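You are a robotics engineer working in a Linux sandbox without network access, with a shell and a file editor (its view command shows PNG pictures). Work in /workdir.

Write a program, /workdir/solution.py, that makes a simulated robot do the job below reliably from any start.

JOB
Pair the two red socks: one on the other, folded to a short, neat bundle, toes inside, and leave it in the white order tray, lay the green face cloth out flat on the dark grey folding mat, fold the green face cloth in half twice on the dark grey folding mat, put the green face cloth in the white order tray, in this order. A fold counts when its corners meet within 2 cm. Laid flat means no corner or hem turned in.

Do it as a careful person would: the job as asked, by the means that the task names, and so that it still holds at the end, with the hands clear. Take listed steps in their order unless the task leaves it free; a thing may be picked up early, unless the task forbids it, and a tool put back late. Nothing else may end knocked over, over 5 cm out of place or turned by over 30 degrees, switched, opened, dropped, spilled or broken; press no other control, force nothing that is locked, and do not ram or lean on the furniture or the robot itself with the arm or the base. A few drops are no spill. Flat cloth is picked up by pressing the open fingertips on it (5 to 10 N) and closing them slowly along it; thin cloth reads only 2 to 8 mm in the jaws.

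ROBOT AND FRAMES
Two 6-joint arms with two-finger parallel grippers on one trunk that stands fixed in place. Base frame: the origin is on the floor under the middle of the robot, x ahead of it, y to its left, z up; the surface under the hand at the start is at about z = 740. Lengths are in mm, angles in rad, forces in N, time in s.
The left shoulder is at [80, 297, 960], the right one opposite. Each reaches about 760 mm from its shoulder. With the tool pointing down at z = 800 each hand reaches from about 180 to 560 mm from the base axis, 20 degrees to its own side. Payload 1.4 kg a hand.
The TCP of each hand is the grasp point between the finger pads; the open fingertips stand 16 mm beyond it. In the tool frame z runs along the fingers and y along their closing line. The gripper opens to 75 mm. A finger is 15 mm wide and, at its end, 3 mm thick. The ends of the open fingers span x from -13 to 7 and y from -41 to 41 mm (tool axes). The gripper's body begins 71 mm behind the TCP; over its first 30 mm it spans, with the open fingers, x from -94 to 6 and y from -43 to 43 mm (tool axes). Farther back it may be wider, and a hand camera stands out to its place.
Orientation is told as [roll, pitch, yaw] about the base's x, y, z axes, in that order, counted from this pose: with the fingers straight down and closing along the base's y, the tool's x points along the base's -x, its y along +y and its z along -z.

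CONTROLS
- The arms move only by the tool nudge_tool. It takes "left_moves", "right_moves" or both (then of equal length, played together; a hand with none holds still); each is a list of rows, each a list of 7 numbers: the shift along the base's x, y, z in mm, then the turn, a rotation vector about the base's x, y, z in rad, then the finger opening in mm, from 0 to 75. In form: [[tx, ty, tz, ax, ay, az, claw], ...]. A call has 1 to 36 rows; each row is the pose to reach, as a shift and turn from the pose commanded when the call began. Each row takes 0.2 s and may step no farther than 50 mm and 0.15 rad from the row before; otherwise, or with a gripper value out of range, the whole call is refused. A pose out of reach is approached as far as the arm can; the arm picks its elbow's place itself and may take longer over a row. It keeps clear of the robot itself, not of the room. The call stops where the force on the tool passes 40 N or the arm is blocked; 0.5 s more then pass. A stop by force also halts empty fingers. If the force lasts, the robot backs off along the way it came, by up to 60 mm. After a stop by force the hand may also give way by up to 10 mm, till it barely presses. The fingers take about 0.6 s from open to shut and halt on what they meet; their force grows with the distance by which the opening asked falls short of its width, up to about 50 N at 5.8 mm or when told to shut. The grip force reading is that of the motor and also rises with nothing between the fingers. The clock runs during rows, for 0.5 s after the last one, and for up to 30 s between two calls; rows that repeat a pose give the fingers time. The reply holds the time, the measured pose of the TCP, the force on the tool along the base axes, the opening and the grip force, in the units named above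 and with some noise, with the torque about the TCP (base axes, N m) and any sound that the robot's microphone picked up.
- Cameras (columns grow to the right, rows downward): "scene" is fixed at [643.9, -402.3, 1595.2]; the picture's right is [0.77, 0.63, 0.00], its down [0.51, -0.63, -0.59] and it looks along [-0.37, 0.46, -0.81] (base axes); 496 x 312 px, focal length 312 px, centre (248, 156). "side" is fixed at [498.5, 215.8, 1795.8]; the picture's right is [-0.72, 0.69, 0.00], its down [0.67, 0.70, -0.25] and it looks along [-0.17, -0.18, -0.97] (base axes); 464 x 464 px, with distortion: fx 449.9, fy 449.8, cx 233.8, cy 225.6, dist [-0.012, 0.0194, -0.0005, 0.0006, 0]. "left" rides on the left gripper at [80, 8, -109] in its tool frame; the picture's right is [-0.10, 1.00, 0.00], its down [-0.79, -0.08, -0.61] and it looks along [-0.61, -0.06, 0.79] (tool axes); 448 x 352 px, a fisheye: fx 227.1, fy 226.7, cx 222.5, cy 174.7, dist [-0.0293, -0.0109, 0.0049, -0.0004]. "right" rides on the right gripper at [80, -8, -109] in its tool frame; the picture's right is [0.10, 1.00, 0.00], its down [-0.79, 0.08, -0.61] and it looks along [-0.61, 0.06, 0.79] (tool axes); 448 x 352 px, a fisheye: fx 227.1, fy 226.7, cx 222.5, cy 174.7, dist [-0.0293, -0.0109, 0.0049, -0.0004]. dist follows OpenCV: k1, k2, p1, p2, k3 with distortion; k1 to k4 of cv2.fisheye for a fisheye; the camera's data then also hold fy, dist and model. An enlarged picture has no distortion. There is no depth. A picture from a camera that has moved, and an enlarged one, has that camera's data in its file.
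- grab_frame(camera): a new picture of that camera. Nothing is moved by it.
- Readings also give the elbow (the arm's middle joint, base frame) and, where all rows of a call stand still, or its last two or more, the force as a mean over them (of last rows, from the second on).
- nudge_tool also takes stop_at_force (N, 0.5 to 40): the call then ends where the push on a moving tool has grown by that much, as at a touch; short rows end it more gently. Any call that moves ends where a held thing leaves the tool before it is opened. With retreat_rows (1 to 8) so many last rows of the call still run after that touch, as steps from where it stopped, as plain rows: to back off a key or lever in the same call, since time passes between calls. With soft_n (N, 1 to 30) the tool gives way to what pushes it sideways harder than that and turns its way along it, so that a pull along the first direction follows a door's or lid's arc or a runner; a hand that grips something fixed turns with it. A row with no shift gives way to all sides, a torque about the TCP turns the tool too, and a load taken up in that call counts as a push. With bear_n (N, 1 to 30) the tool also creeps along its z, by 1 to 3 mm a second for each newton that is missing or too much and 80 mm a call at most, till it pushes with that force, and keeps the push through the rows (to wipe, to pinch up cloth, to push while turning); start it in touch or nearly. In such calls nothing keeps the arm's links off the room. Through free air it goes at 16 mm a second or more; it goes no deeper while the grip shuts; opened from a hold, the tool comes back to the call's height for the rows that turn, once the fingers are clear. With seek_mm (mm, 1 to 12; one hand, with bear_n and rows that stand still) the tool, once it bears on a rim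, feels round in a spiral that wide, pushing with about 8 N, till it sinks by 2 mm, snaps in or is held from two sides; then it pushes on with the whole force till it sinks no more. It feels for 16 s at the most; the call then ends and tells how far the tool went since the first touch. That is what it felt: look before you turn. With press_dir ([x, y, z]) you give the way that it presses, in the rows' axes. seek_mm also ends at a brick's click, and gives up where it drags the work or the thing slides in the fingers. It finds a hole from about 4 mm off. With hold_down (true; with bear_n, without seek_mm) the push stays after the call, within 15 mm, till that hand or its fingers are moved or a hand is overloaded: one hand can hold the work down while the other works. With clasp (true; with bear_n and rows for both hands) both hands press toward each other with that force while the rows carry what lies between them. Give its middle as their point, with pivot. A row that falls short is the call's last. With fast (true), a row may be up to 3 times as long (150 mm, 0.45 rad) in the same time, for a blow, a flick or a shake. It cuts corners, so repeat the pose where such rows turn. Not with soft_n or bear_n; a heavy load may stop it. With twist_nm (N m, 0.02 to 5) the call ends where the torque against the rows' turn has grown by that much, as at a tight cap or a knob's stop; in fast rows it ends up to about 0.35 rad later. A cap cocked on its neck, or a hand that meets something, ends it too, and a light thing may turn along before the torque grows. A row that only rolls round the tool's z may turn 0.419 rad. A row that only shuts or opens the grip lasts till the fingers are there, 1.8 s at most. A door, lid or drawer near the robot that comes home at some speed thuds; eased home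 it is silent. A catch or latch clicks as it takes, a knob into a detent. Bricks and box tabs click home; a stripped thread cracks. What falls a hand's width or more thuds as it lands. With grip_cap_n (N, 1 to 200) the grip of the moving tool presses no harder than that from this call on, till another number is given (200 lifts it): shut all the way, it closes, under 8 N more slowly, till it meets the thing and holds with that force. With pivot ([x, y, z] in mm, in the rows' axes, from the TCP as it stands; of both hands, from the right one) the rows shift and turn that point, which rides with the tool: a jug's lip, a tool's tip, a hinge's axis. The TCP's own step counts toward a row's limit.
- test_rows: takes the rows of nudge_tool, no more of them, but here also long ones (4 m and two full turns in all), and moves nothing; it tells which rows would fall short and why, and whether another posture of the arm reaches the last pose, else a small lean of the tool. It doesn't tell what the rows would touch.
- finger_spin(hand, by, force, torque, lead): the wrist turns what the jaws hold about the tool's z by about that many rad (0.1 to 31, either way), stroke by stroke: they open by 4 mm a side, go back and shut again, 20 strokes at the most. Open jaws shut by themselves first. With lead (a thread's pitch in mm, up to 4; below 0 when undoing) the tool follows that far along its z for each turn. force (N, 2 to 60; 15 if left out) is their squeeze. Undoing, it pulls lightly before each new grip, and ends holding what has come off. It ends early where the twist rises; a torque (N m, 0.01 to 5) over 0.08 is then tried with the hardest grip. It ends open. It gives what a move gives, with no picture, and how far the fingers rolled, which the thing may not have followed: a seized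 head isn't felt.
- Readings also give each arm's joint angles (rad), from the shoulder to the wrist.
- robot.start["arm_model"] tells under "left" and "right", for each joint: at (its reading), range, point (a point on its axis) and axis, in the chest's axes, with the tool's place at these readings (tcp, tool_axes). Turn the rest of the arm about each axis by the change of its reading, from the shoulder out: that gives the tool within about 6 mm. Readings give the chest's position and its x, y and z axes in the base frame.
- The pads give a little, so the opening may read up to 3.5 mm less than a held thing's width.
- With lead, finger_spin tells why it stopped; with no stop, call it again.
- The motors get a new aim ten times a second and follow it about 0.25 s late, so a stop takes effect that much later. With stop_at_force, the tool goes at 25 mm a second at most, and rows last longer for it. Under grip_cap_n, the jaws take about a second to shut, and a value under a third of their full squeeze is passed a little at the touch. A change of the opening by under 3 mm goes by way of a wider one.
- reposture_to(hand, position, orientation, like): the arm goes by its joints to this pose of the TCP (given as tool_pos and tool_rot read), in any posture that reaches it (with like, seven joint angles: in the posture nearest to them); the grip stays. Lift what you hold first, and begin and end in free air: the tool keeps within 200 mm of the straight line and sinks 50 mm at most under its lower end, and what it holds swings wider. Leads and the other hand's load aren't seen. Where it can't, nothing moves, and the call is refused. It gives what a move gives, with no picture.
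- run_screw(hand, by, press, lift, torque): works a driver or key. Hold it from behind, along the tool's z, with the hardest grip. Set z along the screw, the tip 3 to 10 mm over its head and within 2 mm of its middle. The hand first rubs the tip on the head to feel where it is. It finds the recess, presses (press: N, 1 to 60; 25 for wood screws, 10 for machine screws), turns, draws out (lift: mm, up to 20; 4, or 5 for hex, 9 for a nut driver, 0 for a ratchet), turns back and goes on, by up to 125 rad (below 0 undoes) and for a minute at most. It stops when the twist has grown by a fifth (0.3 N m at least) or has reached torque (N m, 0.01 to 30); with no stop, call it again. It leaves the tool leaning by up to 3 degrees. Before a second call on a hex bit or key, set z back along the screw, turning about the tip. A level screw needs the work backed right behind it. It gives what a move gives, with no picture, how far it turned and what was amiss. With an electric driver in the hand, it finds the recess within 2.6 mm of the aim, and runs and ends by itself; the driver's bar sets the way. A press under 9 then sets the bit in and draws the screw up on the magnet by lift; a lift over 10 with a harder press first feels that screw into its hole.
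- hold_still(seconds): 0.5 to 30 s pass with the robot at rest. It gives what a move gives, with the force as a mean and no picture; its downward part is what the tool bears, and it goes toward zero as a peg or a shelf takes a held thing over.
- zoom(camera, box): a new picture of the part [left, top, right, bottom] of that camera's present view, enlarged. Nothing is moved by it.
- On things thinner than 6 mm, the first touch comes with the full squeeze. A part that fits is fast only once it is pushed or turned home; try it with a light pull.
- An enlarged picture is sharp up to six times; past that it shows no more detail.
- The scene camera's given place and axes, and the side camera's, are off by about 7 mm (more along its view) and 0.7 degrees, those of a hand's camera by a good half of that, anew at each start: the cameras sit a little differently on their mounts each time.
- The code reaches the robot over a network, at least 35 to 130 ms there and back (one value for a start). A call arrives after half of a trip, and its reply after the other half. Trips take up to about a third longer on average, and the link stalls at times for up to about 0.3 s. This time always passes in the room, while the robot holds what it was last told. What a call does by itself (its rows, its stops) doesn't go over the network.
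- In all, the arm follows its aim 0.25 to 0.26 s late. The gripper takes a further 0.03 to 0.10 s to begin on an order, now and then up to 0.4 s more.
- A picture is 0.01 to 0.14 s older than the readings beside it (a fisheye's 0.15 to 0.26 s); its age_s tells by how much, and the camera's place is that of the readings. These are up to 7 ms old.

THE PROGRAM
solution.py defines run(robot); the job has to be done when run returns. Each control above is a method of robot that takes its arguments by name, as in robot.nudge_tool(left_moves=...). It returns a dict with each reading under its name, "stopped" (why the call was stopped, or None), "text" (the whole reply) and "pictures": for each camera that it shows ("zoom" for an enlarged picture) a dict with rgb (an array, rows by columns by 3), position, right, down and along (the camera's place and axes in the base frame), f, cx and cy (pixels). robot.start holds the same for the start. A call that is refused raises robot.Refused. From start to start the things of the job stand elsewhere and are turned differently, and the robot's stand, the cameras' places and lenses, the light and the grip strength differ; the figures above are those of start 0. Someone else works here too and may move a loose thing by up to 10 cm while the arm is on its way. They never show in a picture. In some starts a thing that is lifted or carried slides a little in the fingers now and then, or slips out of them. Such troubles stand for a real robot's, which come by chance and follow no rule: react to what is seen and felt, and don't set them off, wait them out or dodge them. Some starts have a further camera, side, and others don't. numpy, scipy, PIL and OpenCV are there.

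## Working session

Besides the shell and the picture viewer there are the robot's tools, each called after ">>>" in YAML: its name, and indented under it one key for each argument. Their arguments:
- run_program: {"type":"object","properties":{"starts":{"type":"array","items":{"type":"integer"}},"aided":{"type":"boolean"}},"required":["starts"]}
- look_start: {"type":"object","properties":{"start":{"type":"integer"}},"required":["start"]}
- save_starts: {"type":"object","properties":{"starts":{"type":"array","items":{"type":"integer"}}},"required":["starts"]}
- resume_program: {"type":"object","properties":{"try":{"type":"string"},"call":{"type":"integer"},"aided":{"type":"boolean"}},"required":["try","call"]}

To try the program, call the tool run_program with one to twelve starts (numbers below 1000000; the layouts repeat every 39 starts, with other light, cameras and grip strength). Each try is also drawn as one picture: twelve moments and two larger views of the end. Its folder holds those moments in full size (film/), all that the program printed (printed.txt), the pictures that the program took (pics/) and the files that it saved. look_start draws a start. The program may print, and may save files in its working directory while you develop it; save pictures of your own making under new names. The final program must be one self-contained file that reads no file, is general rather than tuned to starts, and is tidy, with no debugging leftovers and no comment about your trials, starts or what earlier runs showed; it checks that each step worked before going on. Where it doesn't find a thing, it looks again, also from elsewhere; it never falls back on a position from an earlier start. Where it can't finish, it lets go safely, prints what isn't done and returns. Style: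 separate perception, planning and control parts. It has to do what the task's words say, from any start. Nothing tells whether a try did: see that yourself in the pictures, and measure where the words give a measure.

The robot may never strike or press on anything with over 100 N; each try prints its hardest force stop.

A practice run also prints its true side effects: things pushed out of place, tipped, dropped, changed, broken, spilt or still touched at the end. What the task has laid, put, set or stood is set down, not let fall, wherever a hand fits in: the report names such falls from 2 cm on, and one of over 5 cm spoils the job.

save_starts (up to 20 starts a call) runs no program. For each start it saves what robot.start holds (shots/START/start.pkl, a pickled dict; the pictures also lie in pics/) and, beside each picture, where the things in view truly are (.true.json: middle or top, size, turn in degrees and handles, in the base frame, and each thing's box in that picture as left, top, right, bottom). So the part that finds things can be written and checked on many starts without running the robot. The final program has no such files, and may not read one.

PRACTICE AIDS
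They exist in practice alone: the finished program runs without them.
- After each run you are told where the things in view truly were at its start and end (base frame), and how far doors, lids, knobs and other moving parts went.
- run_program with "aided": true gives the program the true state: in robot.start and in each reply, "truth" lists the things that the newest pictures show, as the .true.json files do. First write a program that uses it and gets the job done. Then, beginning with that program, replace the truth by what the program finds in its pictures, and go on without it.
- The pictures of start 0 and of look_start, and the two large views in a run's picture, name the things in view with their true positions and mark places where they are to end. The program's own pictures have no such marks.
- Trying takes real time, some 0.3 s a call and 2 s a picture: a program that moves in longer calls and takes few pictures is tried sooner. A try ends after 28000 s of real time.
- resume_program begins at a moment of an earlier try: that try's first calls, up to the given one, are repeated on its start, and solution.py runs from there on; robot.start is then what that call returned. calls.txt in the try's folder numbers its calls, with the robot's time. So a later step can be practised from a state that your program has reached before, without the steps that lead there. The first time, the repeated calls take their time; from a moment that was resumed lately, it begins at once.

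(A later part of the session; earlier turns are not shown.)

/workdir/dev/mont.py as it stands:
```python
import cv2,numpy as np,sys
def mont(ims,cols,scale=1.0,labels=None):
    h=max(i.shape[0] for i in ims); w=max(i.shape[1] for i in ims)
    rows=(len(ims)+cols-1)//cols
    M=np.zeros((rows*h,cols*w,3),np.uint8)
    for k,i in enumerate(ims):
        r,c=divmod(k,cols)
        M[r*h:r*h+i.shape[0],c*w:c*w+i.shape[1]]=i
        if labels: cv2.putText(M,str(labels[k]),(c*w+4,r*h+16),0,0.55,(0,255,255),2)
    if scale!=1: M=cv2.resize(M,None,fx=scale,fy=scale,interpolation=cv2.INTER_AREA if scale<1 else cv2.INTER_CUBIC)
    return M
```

View /workdir/dev/m1.png

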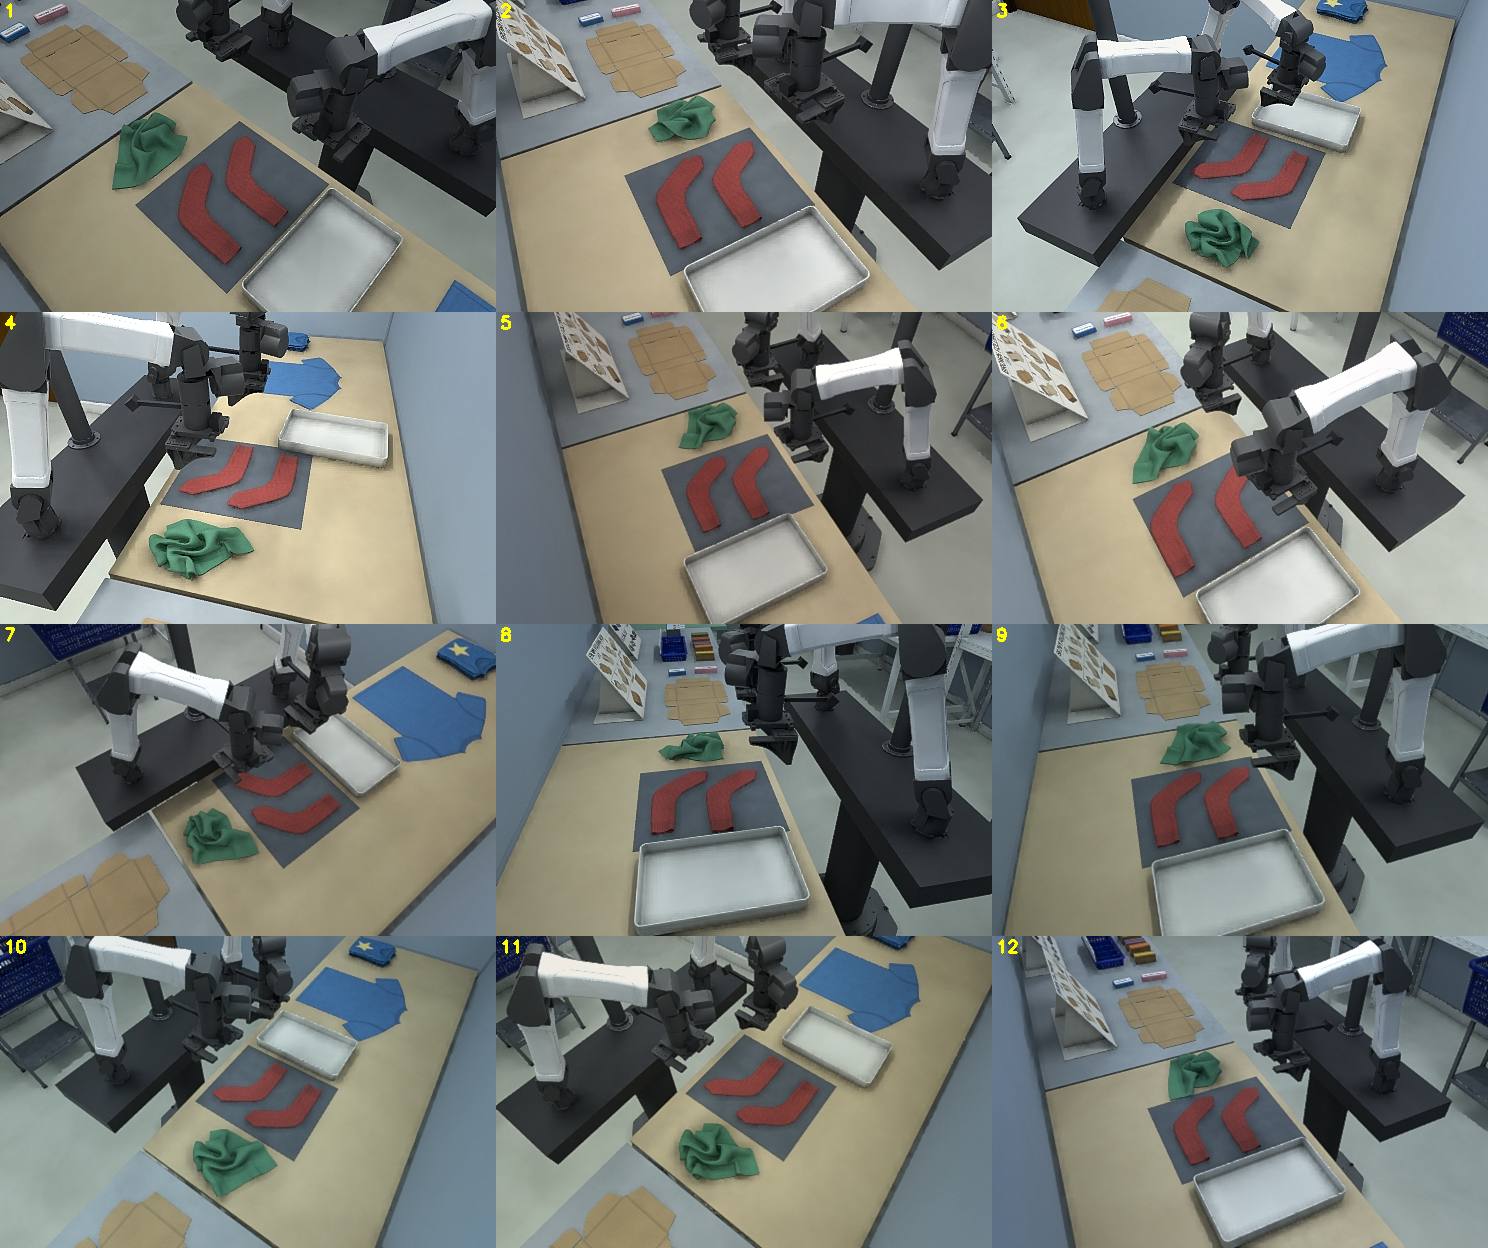

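View /workdir/dev/m2.png

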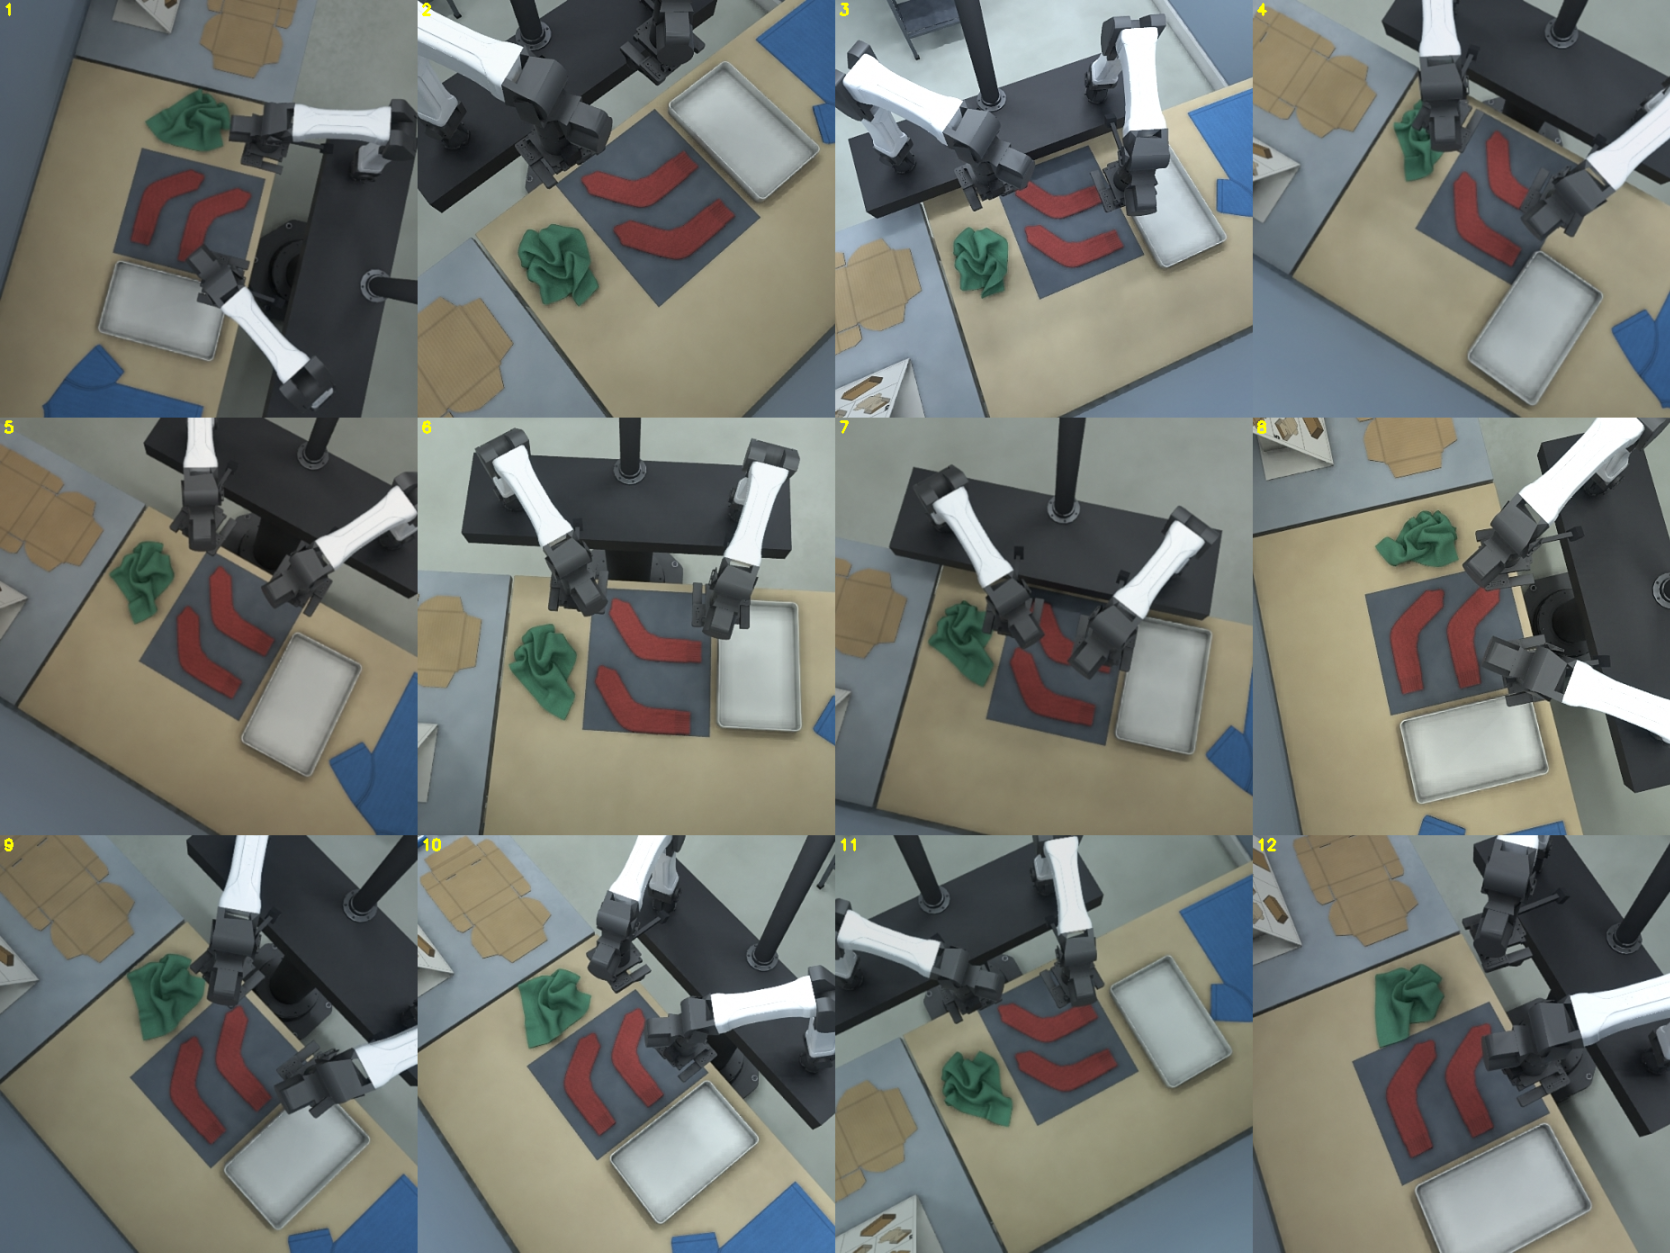

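```bash
cd /workdir; cat > solution.py <<'E'
import numpy as np, time, os
def run(robot):
    print(os.getcwd(), os.listdir('.'))
    print([m for m in dir(robot) if not m.startswith('_')])
    t=time.time()
    rows=lambda d,n:[[d[0]*(i+1)/n,d[1]*(i+1)/n,d[2]*(i+1)/n,0,0,0,75] for i in range(n)]
    r=robot.nudge_tool(left_moves=rows([-80,250,80],8),right_moves=rows([0,-400,80],8) if False else rows([0,-350,80],8))
    print(time.time()-t, r['text'], list(r['pictures']), list(r)); t=time.time()
    r=robot.grab_frame(camera='scene'); print(time.time()-t, r['text'], list(r)); t=time.time()
    r=robot.zoom(camera='scene',box=[180,180,290,280]); print(time.time()-t, r['text']); t=time.time()
    p=r['pictures']['zoom']; print({k:(v if k!='rgb' else v.shape) for k,v in p.items()})
    r=robot.zoom(camera='side',box=[110,140,210,240]); print(time.time()-t, r['text']); t=time.time()
    p=r['pictures']['zoom']; print({k:(v if k!='rgb' else v.shape) for k,v in p.items()})
    r=robot.zoom(camera='side',box=[130,180,350,400]); print(time.time()-t, r['text']); t=time.time()
    p=r['pictures']['zoom']; print({k:(v if k!='rgb' else v.shape) for k,v in p.items()})
    r=robot.zoom(camera='right',box=[120,60,330,260]); print(time.time()-t, r['text']); t=time.time()
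    p=r['pictures']['zoom']; print({k:(v if k!='rgb' else v.shape) for k,v in p.items()})
    r=robot.hold_still(seconds=5); print(time.time()-t, r['text']); t=time.time()
    r=robot.test_rows(left_moves=[[300,-500,-250,0,0,0,75],[350,-600,-280,0,0,0,75]]); print(time.time()-t, r); t=time.time()
E
```

```text
(no output)
```

>>> run_program:
  starts: [0]
  aided: true

```text
start 0: the program ran to its end; ended at 8 s after 8 calls; force stops 0; side effects: none; picture: runs/003_start0/film.png
truly, at the start (base frame, mm): white order tray top [390.0, 399.0, 745.0], turned 97.0 degrees; red sock middle [287.0, 130.0, 746.0]; red sock middle [437.0, 110.0, 746.0]; green face cloth middle [373.0, -164.0, 760.0]; dark grey folding mat top [350.0, 130.0, 742.0], turned 90.0 degrees; white order tray middle [390.0, 399.0, 761.0], turned -83.0 degrees; brown folding box lid flap middle [330.0, -357.0, 741.0], turned to 0.0 degrees (shut 90.0, open 0.0)
truly, at the end (base frame, mm): white order tray top [390.0, 399.0, 745.0], turned 97.0 degrees; red sock middle [287.0, 130.0, 746.0]; red sock middle [437.0, 110.0, 746.0]; green face cloth middle [373.0, -164.0, 760.0]; dark grey folding mat top [350.0, 130.0, 742.0], turned 90.0 degrees; brown folding box left lid wing middle [228.0, -447.0, 741.0], turned to 0.0 degrees (shut 90.0, open 0.0); brown folding box lid middle [330.0, -450.0, 741.0], turned to 0.0 degrees (shut 90.0, open 0.0); brown folding box lid flap middle [330.0, -357.0, 741.0], turned to 0.0 degrees (shut 90.0, open 0.0); white order tray middle [390.0, 399.0, 761.0], turned -83.0 degrees; brown folding box left back ear middle [217.0, -549.0, 741.0], turned to 0.0 degrees (shut 90.0, open 0.0); brown folding box back wall middle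 [330.0, -548.0, 741.0], turned to -0.0 degrees (shut 90.0, open 0.0); brown folding box right lid wing middle [432.0, -447.0, 741.0], turned to 0.0 degrees (shut 90.0, open 0.0); brown folding box right back ear middle [443.0, -549.0, 741.0], turned to 0.0 degrees (shut 90.0, open 0.0); brown folding box left side middle [217.0, -652.0, 741.0], turned to -0.0 degrees (shut 90.0, open 0.0); brown folding box middle [330.0, -652.0, 741.0], turned 0.0 degrees; brown folding box right side middle [443.0, -652.0, 741.0], turned to -0.0 degrees (shut 90.0, open 0.0)
truly, parts that move: brown folding box lid flap turns from 90 (shut) to 0 (open) degrees: 0 at the start, 0 to 0 on the way, 0 at the end; brown folding box left lid wing turns from 90 (shut) to 0 (open) degrees: 0 at the start, 0 to 0 on the way, 0 at the end; brown folding box lid turns from 90 (shut) to 0 (open) degrees: 0 at the start, 0 to 0 on the way, 0 at the end; brown folding box left back ear turns from 90 (shut) to 0 (open) degrees: 0 at the start, 0 to 0 on the way, 0 at the end; brown folding box back wall turns from 90 (shut) to 0 (open) degrees: -0 at the start, -0 to -0 on the way, -0 at the end; brown folding box right lid wing turns from 90 (shut) to 0 (open) degrees: 0 at the start, 0 to 0 on the way, 0 at the end; brown folding box right back ear turns from 90 (shut) to 0 (open) degrees: 0 at the start, 0 to 0 on the way, 0 at the end; brown folding box left side turns from 90 (shut) to 0 (open) degrees: -0 at the start, -0 to -0 on the way, -0 at the end
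e': 'green face cloth', 'centre': [373.0, -164.0, 760.0], 'corners': [[269.0, -166.0, 755.0], [435.0, -234.0, 758.0], [481.0, -123.0, 743.0], [341.0, -74.0, 745.0]], 'top_z': 795.0}, {'name': 'dark grey folding mat', 'top': [350.0, 130.0, 742.0], 'size': [330.0, 390.0], 'yaw': 90.0}, {'name': 'brown folding box left lid wing', 'centre': [228.0, -447.0, 741.0], 'handles': [[211.0, -435.0, 741.0]], 'moves': 'turns', 'axis': [0.0, 1.0, 0.0], 'pivot': [248.0, -450.0, 741.0], 'now': 0.0, 'shut_open': [90.0, 0.0]}, {'name': 'brown folding box lid', 'centre': [330.0, -450.0, 741.0], 'moves': 'turns', 'axis': [1.0, 0.0, 0.0], 'pivot': [330.0, -522.0, 741.0], 'now': 0.0, 'shut_open': [90.0, 0.0]}, {'name': 'brown folding box lid flap', 'centre': [330.0, -357.0, 741.0], 'handles': [[330.0, -342.0, 741.0]], 'moves': 'turns', 'axis': [1.0, 0.0, 0.0], 'pivot': [330.0, -379.0, 741.0], 'now': 0.0, 'shut_open': [90.0, 0.0]}, {'name': 'white order tray', 'centre': [390.0, 399.0, 761.0], 'size': [210.0, 340.0, 40.0], 'yaw': -83.0, 'tilt': 1, 'foot_top_z': [740.0, 782.0]}, {'name': 'brown folding box left back ear', 'centre': [217.0, -549.0, 741.0], 'handles': [[228.0, -526.0, 741.0]], 'moves': 'turns', 'axis': [1.0, 0.0, 0.0], 'pivot': [216.0, -578.0, 741.0], 'now': 0.0, 'shut_open': [90.0, 0.0]}, {'name': 'brown folding box back wall', 'centre': [330.0, -548.0, 741.0], 'moves': 'turns', 'axis': [1.0, 0.0, 0.0], 'pivot': [330.0, -575.0, 741.0], 'now': -0.0, 'shut_open': [90.0, 0.0]}, {'name': 'brown folding box right lid wing', 'centre': [432.0, -447.0, 741.0], 'handles': [[449.0, -435.0, 741.0]], 'moves': 'turns', 'axis': [0.0, -1.0, 0.0], 'pivot': [412.0, -450.0, 741.0], 'now': 0.0, 'shut_open': [90.0, 0.0]}, {'name': 'brown folding box right back ear', 'centre': [443.0, -549.0, 741.0],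 'handles': [[439.0, -526.0, 741.0]], 'moves': 'turns', 'axis': [1.0, 0.0, 0.0], 'pivot': [444.0, -578.0, 741.0], 'now': 0.0, 'shut_open': [90.0, 0.0]}, {'name': 'brown folding box left side', 'centre': [217.0, -652.0, 741.0], 'moves': 'turns', 'axis': [0.0, 1.0, 0.0], 'pivot': [244.0, -652.0, 741.0], 'now': -0.0, 'shut_open': [90.0, 0.0]}, {'name': 'brown folding box', 'centre': [330.0, -652.0, 741.0], 'size': [173.0, 153.0, 3.0], 'yaw': 0.0, 'tilt': 0, 'foot_top_z': [740.0, 743.0]}, {'name': 'brown folding box right side', 'centre': [443.0, -652.0, 741.0], 'moves': 'turns', 'axis': [0.0, -1.0, 0.0], 'pivot': [417.0, -652.0, 741.0], 'now': -0.0, 'shut_open': [90.0, 0.0]}], 'pictures': {}}
```

```bash
cd /workdir; ls -R runs/003_start0 | head -50; cut -c1-700 runs/003_start0/printed.txt; cat runs/003_start0/calls.txt | cut -c1-300; ls runs
```

```text
runs/003_start0:
calls.txt
film
film.png
pics
printed.txt
solution.py

runs/003_start0/film:
00_0s.png
01_0s.png
02_2s.png
03_2s.png
04_2s.png
05_2s.png
06_8s.png
07_8s.png
08_8s.png
09_8s.png
10_8s.png
11_8s.png

runs/003_start0/pics:
000_left.json
000_left.png
000_right.json
000_right.png
000_scene.json
000_scene.png
000_side.json
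000_side.png
002_scene.json
002_scene.png
003_zoom.json
003_zoom.png
004_zoom.json
004_zoom.png
005_zoom.json
005_zoom.png
006_zoom.json
006_zoom.png
/workdir/runs/003_start0 ['.link', 'solution.py', 'printed.txt', 'pics']
['Refused', 'start']
1.896240234375 clock: 2.2
left_tool_pos: [288.5, 475.9, 1028.9]
left_tool_rot: [0.014, -0.005, 0.014]
left_contact_force: [-3.0, -2.7, -3.0]
left_ft_torque: [0.07, -0.01, 0.08]
left_finger_gap: 75.0
left_gripper_force: 0.0
left_joint angles: [-0.569, 0.209, 0.0, 1.398, 1.522, 1.58, -0.555]
left_elbow: [119.2, 341.8, 1219.3]
left hand out of reach, approached as far as the arm can: row 8 (row 8: joint 4 at its end (1 is at the shoulder); short by 18.0 mm and 0.0 rad)
right_tool_pos: [264.0, -408.4, 1034.5]
right_tool_rot: [-0.026, -0.014, -0.03]
right_contact_force: [-3.4, 2.0, -3.7]
right_ft_torque: [-0.02, -0.06, -0.09]
right_finger_gap: 75.0
right_gripper_force: 0.1
right_joint angles: [-0.405, -0.005, 0.0, 1.611, 1.513, 1.59, -0.375]
right_elbow: [74.6, -308.2, 1224.6]
left joints allow a turn about the tool's z of: [1.396, -2.793]
right joints allow a turn about the tool's z of: [1.396, -0.524]
chest position: [-0.1, -0.0, 959.9]
chest axes: [[1.0, 0.0, 0.0], [0.0, 1.0, 0.0], [0.0, 0.0, 1.0]] [] ['stopped', 'text', 'clock', 'left_tool_pos', 'left_tool_rot', 'left_contact_force', 'left_ft_torque', 'left_finger_gap', 'left_gripper_force', 'left_joint angles', 'left_elbow', 'left hand out of reach, approached as far as the arm can', 'right_tool_pos', 'right_tool_rot', 'right_contact_force', 'right_ft_torque', 'right_finger_gap', 'right_gripper_force', 'right_joint angles', 'right_elbow', "left joints allow a turn about the tool's z of", "right joints allow a turn about the tool's z of", 'chest position', 'chest axes', 'truth', 'pictures']
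0.7597074508666992 taken ['stopped', 'text', 'taken', 'truth', 'pictures']
0.46572279930114746 3.12 times; it has an f, cx and cy of its own
{'position': array([ 643.9, -402.3, 1595.2]), 'right': array([0.7749, 0.6321, 0.    ]), 'down': array([ 0.5111, -0.6265, -0.5884]), 'along': array([-0.372 ,  0.4559, -0.8086]), 'f': 972.0, 'cx': 288.6, 'cy': -74.9, 'age_s': 0.03, 'rgb': (312, 496, 3)}
0.6077516078948975 4.63 times; it has an f, cx and cy of its own
{'position': array([ 498.5,  215.8, 1795.8]), 'right': array([-0.7217,  0.6922,  0.    ]), 'down': array([ 0.6699,  0.6984, -0.2518]), 'along': array([-0.1743, -0.1817, -0.9678]), 'f': 2084.3, 'cx': 574.3, 'cy': 397.0, 'age_s': 0.037, 'rgb': (464, 464, 3)}
0.6186845302581787 2.10 times; it has an f, cx and cy of its own
{'position': array([ 498.5,  215.8, 1795.8]), 'right': array([-0.7217,  0.6922,  0.    ]), 'down': array([ 0.6699,  0.6984, -0.2518]), 'along': array([-0.1743, -0.1817, -0.9678]), 'f': 946.5, 'cx': 219.0, 'cy': 96.0, 'age_s': 0.04, 'rgb': (464, 464, 3)}
0.7683348655700684 1.75 times; it has an f, cx and cy of its own
{'position': array([ 180.8, -413.8, 1143.1]), 'right': array([-0.0965,  0.9952, -0.0189]), 'down': array([0.7846, 0.0878, 0.6138]), 'along': array([ 0.6125,  0.0444, -0.7893]), 'f': 396.9, 'cx': 217.3, 'cy': 260.2, 'age_s': 0.229, 'rgb': (448, 448, 3)}
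3.4536776542663574 clock: 8.1
left_tool_pos: [288.2, 476.0, 1029.1]
left_tool_rot: [0.01, -0.002, 0.003]
left_contact_force: [-4.2, -3.4, -2.3]
left_mean force: [-4.2, -3.17, -3.31]
left_ft_torque: [0.07, 0.05, 0.1]
left_finger_gap: 75.0
left_gripper_force: 0.1
left_joint angles: [-0.571, 0.211, 0.0, 1.396, 1.529, 1.58, -0.567]
left_elbow: [120.0, 340.2, 1215.7]
right_tool_pos: [261.9, -408.9, 1035.2]
right_tool_rot: [-0.019, -0.006, 0.003]
right_contact_force: [-3.1, 1.4, -4.3]
right_mean force: [-3.82, 1.95, -3.88]
right_ft_torque: [-0.06, -0.03, -0.05]
right_finger_gap: 75.0
right_gripper_force: 0.0
right_joint angles: [-0.407, -0.003, 0.0, 1.609, 1.524, 1.587, -0.41]
right_elbow: [74.6, -308.2, 1224.6]
chest position: [-0.1, -0.0, 959.9]
chest axes: [[1.0, 0.0, 0.0], [0.0, 1.0, 0.0], [0.0, 0.0, 1.0]]
0.7698385715484619 {'stopped': None, 'text': 'left hand would fall short: row 1, 2 (row 1: joint 4 at its end (1 is at the shoulder); short by 183.0 mm and 0.0 rad; no clear posture reaches the last pose from here)', 'left hand would fall short': 'row 1, 2 (row 1: joint 4 at its end (1 is at the shoulder); short by 183.0 mm and 0.0 rad; no clear posture reaches the last pose from here)', 'truth': [{'name': 'white order tray', 'top': [390.0, 399.0, 745.0], 'size': [198.0, 328.0], 'yaw': 97.0}, {'name': 'red sock', 'centre': [287.0, 130.0, 746.0], 'corners': [[186.0, 26.0, 747.0], [231.0, 14.0, 747.0], [352.0, 267.0, 748.0], [295.0, 267.0, 749.0]], 'top_z': 754.0}, {'name': 'red sock', 'centre
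1 2.2 s nudge_tool
2 2.2 s grab_frame
3 2.3 s zoom
4 2.4 s zoom
5 2.4 s zoom
6 2.5 s zoom
7 8.1 s hold_still
8 8.1 s test_rows
003_start0
```

```bash
cd /workdir; python3 - <<'E'
import sys; sys.path.insert(0,'dev')
from mont import *
d='runs/003_start0/pics/'
cv2.imwrite('dev/m1.png',mont([cv2.imread(d+f) for f in ['002_scene.png','003_zoom.png','004_zoom.png','005_zoom.png','006_zoom.png']],3,1.2))
E
```

```text
(no output)
```

View /workdir/dev/m1.png

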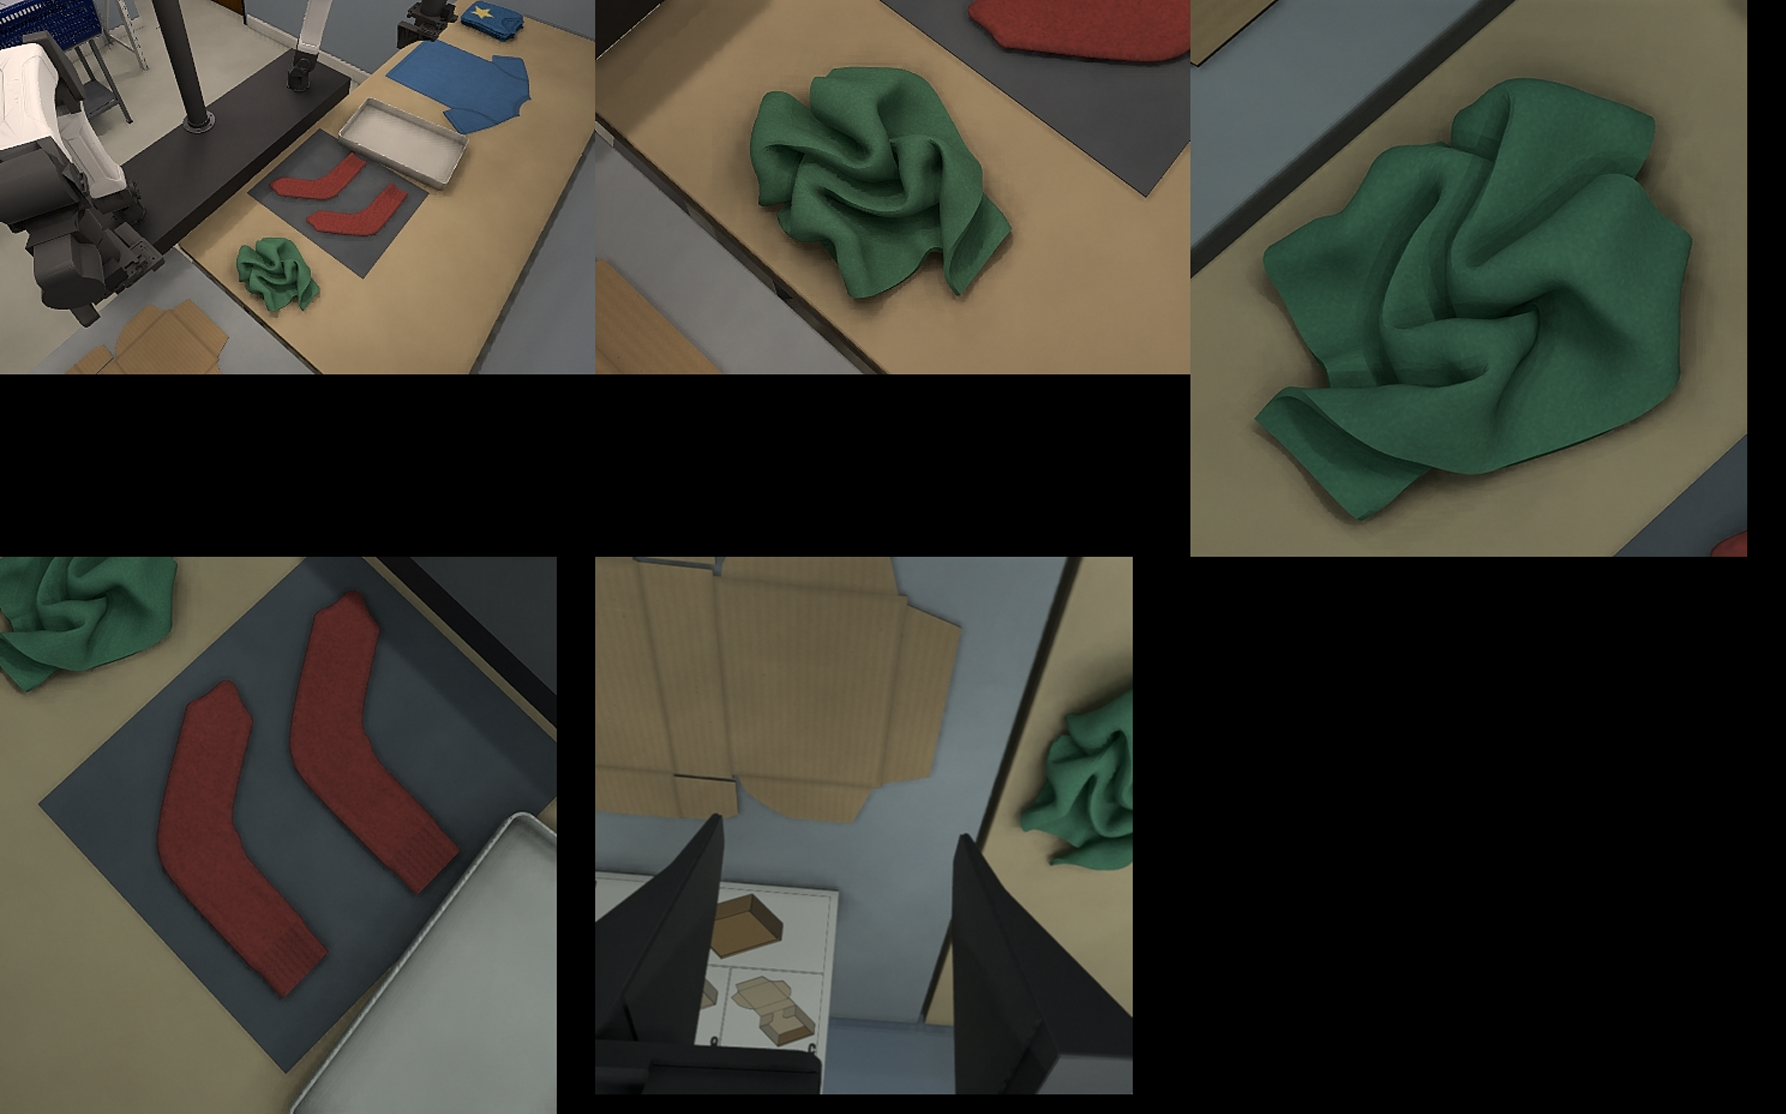

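```bash
cd /workdir; cat > dev/lib.py <<'E'
import numpy as np, cv2, json, time
from scipy.spatial.transform import Rotation as Rot
np.set_printoptions(precision=1,suppress=True,linewidth=200)
R0=np.diag([-1.,1.,-1.])
def rv(v): return Rot.from_rotvec(v).as_matrix()
def logr(R): return Rot.from_matrix(R).as_rotvec()
def rpy2R(r): return Rot.from_euler('xyz',r).as_matrix()@R0
def toolR(yaw,tilt=0.,tdir=None):
    """yaw of the tool about vertical; tilt: tool z leans toward direction tdir (default yaw)"""
    if tdir is None: tdir=yaw
    return rv(tilt*np.array([np.sin(tdir),-np.cos(tdir),0]))@rv([0,0,yaw])@R0
class Kin:
    def __init__(s,m,chest):
        idx=[i for i in range(7) if np.linalg.norm(m['axis'][i])>0.5]
        s.idx=idx
        s.at=np.array(m['at'])[idx]; s.rng=np.array(m['range'])[idx]
        s.pt=np.array(m['point'])[idx]+chest; s.ax=np.array(m['axis'])[idx]
        s.ax/=np.linalg.norm(s.ax,axis=1)[:,None]
        s.tcp=np.array(m['tcp'])+chest; s.R=Rot.from_matrix(np.array(m['tool_axes']).T).as_matrix()
    def fk(s,q,jac=False):
        R=np.eye(3);t=np.zeros(3);A=[];P=[]
        for i in range(6):
            A.append(R@s.ax[i]);P.append(R@s.pt[i]+t)
            Ri=cv2.Rodrigues(s.ax[i]*(q[i]-s.at[i]))[0]
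            t=R@(s.pt[i]-Ri@s.pt[i])+t; R=R@Ri
        p=R@s.tcp+t
        if jac:
            A=np.array(A);P=np.array(P)
            return p,R@s.R,np.vstack([np.cross(A,p-P).T,200*A.T]),P
        return p,R@s.R
    def ik(s,p,R,q0=None,margin=0.03):
        q=(s.at if q0 is None else q0).copy()
        lo=s.rng[:,0]+margin;hi=s.rng[:,1]-margin
        hi=hi.copy(); hi[2]=min(hi[2],2.65)
        for it in range(40):
            pp,RR,J,P=s.fk(q,True)
            e=np.r_[p-pp,200*cv2.Rodrigues(R@RR.T)[0].ravel()]
            if np.linalg.norm(e)<0.5: break
            dq=np.linalg.solve(J.T@J+100*np.eye(6),J.T@e)
            dq*=min(1,0.4/np.abs(dq).max())
            q=np.clip(q+dq,lo,hi)
        return q,np.linalg.norm(e)
class Cam:
    def __init__(s,d):
        s.rgb=d.get('rgb'); s.p=np.array(d['position'],float)
        M=np.array([d['right'],d['down'],d['along']],float)
        u,_,v=np.linalg.svd(M); s.M=u@v
        s.f=d['f']; s.fy=d.get('fy',d['f']); s.c=np.array([d['cx'],d['cy']],float)
        s.dist=np.array(d['dist'],float) if 'dist' in d else None; s.model=d.get('model')
    def project(s,P):
        P=np.asarray(P,float); Q=(P-s.p)@s.M.T
        if s.model=='fisheye':
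            r=np.hypot(Q[...,0],Q[...,1])+1e-9; th=np.arctan2(r,Q[...,2]); t2=th*th;k=s.dist
            xy=Q[...,:2]*(th*(1+t2*(k[0]+t2*(k[1]+t2*(k[2]+t2*k[3]))))/r)[...,None]
        else:
            xy=Q[...,:2]/np.maximum(Q[...,2:],1e-3)
            if s.dist is not None:
                k1,k2,p1,p2,k3=s.dist; x,y=xy[...,0],xy[...,1]; r2=x*x+y*y; g=1+r2*(k1+r2*(k2+r2*k3))
                xy=np.stack([x*g+2*p1*x*y+p2*(r2+2*x*x),y*g+p1*(r2+2*y*y)+2*p2*x*y],-1)
        return xy*[s.f,s.fy]+s.c-0.5
    def ray(s,uv):
        xy=(np.asarray(uv,float)+0.5-s.c)/[s.f,s.fy]
        if s.model=='fisheye':
            d=np.hypot(xy[...,0],xy[...,1])+1e-9; th=d.copy();k=s.dist
            for _ in range(8):
                t2=th*th; th=d/(1+t2*(k[0]+t2*(k[1]+t2*(k[2]+t2*k[3]))))
            Q=np.concatenate([xy*(np.sin(th)/d)[...,None],np.cos(th)[...,None]],-1)
        else:
            if s.dist is not None:
                k1,k2,p1,p2,k3=s.dist; t=xy.copy()
                for _ in range(6):
                    x,y=t[...,0],t[...,1]; r2=x*x+y*y; g=1+r2*(k1+r2*(k2+r2*k3))
                    t=(xy-np.stack([2*p1*x*y+p2*(r2+2*x*x),p1*(r2+2*y*y)+2*p2*x*y],-1))/g[...,None]
                xy=t
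            Q=np.concatenate([xy,np.ones_like(xy[...,:1])],-1)
        return Q@s.M
    def plane(s,uv,z):
        d=s.ray(uv); return s.p+d*((z-s.p[2])/d[...,2])[...,None]
    def top(s,x0,x1,y0,y1,z,res=1.):
        """rows: x descending, columns: y descending"""
        X,Y=np.meshgrid(np.arange(x1,x0,-res),np.arange(y1,y0,-res),indexing='ij')
        uv=s.project(np.stack([X,Y,np.full_like(X,z)],-1)).astype(np.float32)
        return cv2.remap(s.rgb,uv[...,0],uv[...,1],cv2.INTER_LINEAR)
def loadcam(path):
    d=json.load(open(path+'.json')); d['rgb']=cv2.imread(path+'.png')[...,::-1].copy(); return Cam(d)
E
cat > dev/reach.py <<'E'
import sys; sys.path.insert(0,'/workdir/dev')
from lib import *
import pickle
s=pickle.load(open('/workdir/shots/0/start.pkl','rb'))
K=Kin(s['arm_model']['right'],np.array(s['chest position']))
print(K.fk(np.array([-0.405, -0.005,  1.611, 1.513, 1.59, -0.375])))
for q3 in [2.5,2.65,2.8,2.9,3.05]:
    q=K.at.copy();q[2]=q3
    p,R,J,P=K.fk(q,True); print(q3,np.linalg.norm(P[3]-P[1]))
for z in [758,800,850,900,950,1000,1050,1100,1200]:
    out=[]
    for tilt in [-20,0,15,25,35,45,60,90]:
        ok=[r for r in range(100,800,10) if K.ik(np.array([60+r,-300,z]),toolR(0,np.radians(tilt)))[1]<1]
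        out.append(f'{tilt}:{(min(ok),max(ok)) if ok else None}')
    print(z,*out)
E
python3 dev/reach.py
```

```text
(array([ 263.8, -408.4, 1034.4]), array([[-1.,  0.,  0.],
       [ 0.,  1., -0.],
       [-0., -0., -1.]]))
2.5 220.55218125170148
2.65 185.0202372698043
2.8 148.48162425250231
2.9 123.67920143475831
3.05 86.02304822353423
758 -20:(100, 400) 0:(160, 490) 15:(220, 550) 25:(270, 590) 35:(310, 630) 45:(350, 670) 60:(390, 720) 90:(590, 750)
800 -20:(100, 390) 0:(150, 480) 15:(210, 550) 25:(250, 590) 35:(300, 630) 45:(340, 670) 60:(400, 720) 90:(570, 760)
850 -20:(100, 360) 0:(110, 470) 15:(170, 530) 25:(220, 580) 35:(270, 620) 45:(320, 660) 60:(390, 720) 90:(540, 770)
900 -20:(100, 320) 0:(100, 450) 15:(100, 520) 25:(140, 560) 35:(210, 610) 45:(280, 650) 60:(370, 710) 90:(480, 770)
950 -20:(100, 240) 0:(100, 410) 15:(100, 500) 25:(100, 540) 35:(100, 590) 45:(100, 630) 60:(320, 700) 90:(450, 770)
1000 -20:None 0:(110, 340) 15:(100, 460) 25:(100, 510) 35:(100, 560) 45:(100, 610) 60:(130, 680) 90:(430, 770)
1050 -20:None 0:None 15:(140, 400) 25:(100, 480) 35:(100, 530) 45:(100, 580) 60:(100, 660) 90:(390, 750)
1100 -20:None 0:None 15:None 25:(160, 410) 35:(110, 490) 45:(100, 540) 60:(100, 620) 90:(190, 740)
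1200 -20:None 0:None 15:None 25:None 35:None 45:(190, 420) 60:(100, 530) 90:(100, 690)
```

```bash
cd /workdir; cat > dev/bot.py <<'E'
from lib import *
from scipy.spatial.transform import Slerp
H=('left','right')
class Bot:
    def __init__(s,robot):
        s.r=robot; s.last=robot.start; s.n=0
        s.cmd={}; s.gap={}
        for h in H: s.sync(h); s.gap[h]=min(75,s.last[h+'_finger_gap']) if s.last[h+'_finger_gap']>15 else 0
        s.base={'left':np.array([60,300.]),'right':np.array([60,-300.])}
        s.t0=time.time()
    def pos(s,h): return np.array(s.last[h+'_tool_pos'])
    def rot(s,h): return rpy2R(s.last[h+'_tool_rot'])
    def sync(s,h): s.cmd[h]=(s.pos(h),s.rot(h))
    def log(s,tag,hs=H):
        L=s.last
        for h in hs:
            print(f"[{L['clock']:.1f}|{time.time()-s.t0:.0f}] {tag} {h} p={s.pos(h)} e={s.pos(h)-s.cmd[h][0]} er={np.degrees(logr(s.rot(h)@s.cmd[h][1].T))} F={L[h+'_contact_force']} mF={L.get(h+'_mean force')} gap={L[h+'_finger_gap']} gf={L[h+'_gripper_force']} st={L['stopped']}",flush=True)
        for k in L:
            if 'reach' in k or 'sound' in k or 'short' in k: print('   !',k,L[k])
    def path(s,paths,tag='',**kw):
        """paths: hand -> list of (p,R,gap)"""
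        n=len(next(iter(paths.values())))
        for a in range(0,n,36):
            rows={}
            for h,P in paths.items():
                p0,Q0=s.cmd[h]
                rows[h+'_moves']=[[*map(float,p-p0),*map(float,logr(R@Q0.T)),float(g)] for p,R,g in P[a:a+36]]
            s.last=s.r.nudge_tool(**rows,**kw)
            for h,P in paths.items():
                p,R,g=P[a:a+36][-1]; s.cmd[h]=(np.array(p,float),R); s.gap[h]=g
            s.log(tag,list(paths))
            if s.last['stopped'] or 'bear_n' in kw or any('reach' in k for k in s.last):
                for h in paths: s.cmd[h]=(s.pos(h),s.cmd[h][1] if 'bear_n' in kw else s.rot(h))
            if s.last['stopped']: break
        return s.last
    def via(s,ways,step=40,rstep=0.12,tag='',hold=0,**kw):
        """ways: hand -> list of (p,R,gap); None keeps"""
        cur={h:(s.cmd[h][0],s.cmd[h][1],s.gap[h]) for h in ways}
        out={h:[] for h in ways}
        for k in range(len(next(iter(ways.values())))):
            nxt={h:tuple(c if w is None else (np.array(w,float) if i<2 else w) for i,(w,c) in enumerate(zip(ways[h][k],cur[h]))) for h in ways}
            st=step[k] if isinstance(step,(list,tuple)) else step
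            n=max(1,*[int(np.ceil(max(np.linalg.norm(nxt[h][0]-cur[h][0])/st,np.linalg.norm(logr(nxt[h][1]@cur[h][1].T))/rstep))) for h in ways])
            for h in ways:
                w=logr(nxt[h][1]@cur[h][1].T)
                for i in range(1,n+1):
                    t=i/n
                    out[h].append((cur[h][0]+(nxt[h][0]-cur[h][0])*t,rv(w*t)@cur[h][1],cur[h][2]+(nxt[h][2]-cur[h][2])*t))
            cur=nxt
        for h in ways: out[h]+=[out[h][-1]]*hold
        return s.path(out,tag,**kw)
    def go(s,h,p=None,R=None,g=None,**kw): return s.via({h:[(p,R,g)]},**kw)
    def rel(s,hs,d,g=None,**kw):
        if isinstance(hs,str): hs=[hs]
        return s.via({h:[(s.cmd[h][0]+d,None,g)] for h in hs},**kw)
    def bear(s,gaps,force,tag='bear',**kw):
        return s.path({h:[(s.cmd[h][0],s.cmd[h][1],g) for g in G] for h,G in gaps.items()},tag,bear_n=force,**kw)
    def frame(s,c):
        r=s.r.grab_frame(camera=c); s.truth=r.get('truth'); return Cam(r['pictures'][c])
    def zoomat(s,c,P,rad,cam=None):
        cam=cam or s.cams[c]
        P=np.array(P,float)
        uv=cam.project(P+rad*np.array([[1,0,0],[-1,0,0],[0,1,0],[0,-1,0],[0,0,1],[0,0,-.3],[.7,.7,0],[-.7,.7,0],[.7,-.7,0],[-.7,-.7,0]]))
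        hh,ww=cam.rgb.shape[:2]
        box=[int(max(0,uv[:,0].min())),int(max(0,uv[:,1].min())),int(min(ww,uv[:,0].max())),int(min(hh,uv[:,1].max()))]
        r=s.r.zoom(camera=c,box=box); s.truth=r.get('truth'); return Cam(r['pictures']['zoom'])
    def things(s,name): return [t for t in (s.truth or []) if t['name']==name]
    def radial(s,h,p):
        d=np.array(p[:2])-s.base[h]; return np.arctan2(d[1],d[0])
def startcams(n):
    import pickle
    s=pickle.load(open(f'/workdir/shots/{n}/start.pkl','rb'))
    return {c:Cam(p) for c,p in s['pictures'].items()}
E
cat > solution.py <<'E'
import sys; sys.path.insert(0,'/workdir/dev')
from bot import *
def run(robot):
    b=Bot(robot); b.cams={c:Cam(p) for c,p in robot.start['pictures'].items()}
    b.truth=robot.start['truth']
    m=np.array(b.things('dark grey folding mat')[0]['top'])
    park={'left':[250,520,950],'right':[250,-520,950]}
    b.via({h:[(park[h],toolR(0),75)] for h in H},tag='park')
    rec=[]
    for h,sg in (('right',-1),('left',1)):
        for dx,dy,z,yaw,tilt in [(-60,0,950,0,0),(-60,0,950,-sg*.6,.3),(-100,sg*120,850,0,0),(-100,sg*120,850,-sg*.8,0),(-100,sg*120,850,sg*.8,0),(-100,sg*120,850,0,.45),(80,sg*120,850,0,.45),(80,sg*120,850,-sg*.5,.45),(-80,-sg*20,850,-sg*.7,.3),(-80,-sg*20,800,-sg*.7,.3)]:
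            b.go(h,[m[0]+dx,m[1]+dy,z],toolR(yaw,tilt),75,tag='pose')
            b.last=robot.hold_still(seconds=0.7); b.log('held',[h])
            b.frame(h)
            rec.append((h,b.last[h+'_tool_pos'],b.last[h+'_tool_rot'],b.last[h+'_joint angles']))
        for tilt in (0,.45):
            p=np.array([m[0]-60,m[1]+sg*160,775])
            b.go(h,p,toolR(0,tilt),50,tag='over')
            b.frame(h)
            r=b.bear({h:[50]*8},6,press_dir=[0,0,-1]); print(r['text'])
            b.frame(h)
            b.zoomat('scene',p-[0,0,20],80)
            b.bear({h:list(np.linspace(50,0,10))+[0,0]},6,press_dir=[0,0,-1])
            b.frame(h)
            b.zoomat('scene',p-[0,0,20],80)
            b.rel(h,[0,0,60],tag='up')
        b.go(h,b.cmd[h][0]+[0,0,120],None,75)
        b.go(h,park[h],toolR(0),75)
    json.dump(rec,open('rec.json','w'))
E
```

```text
(no output)
```

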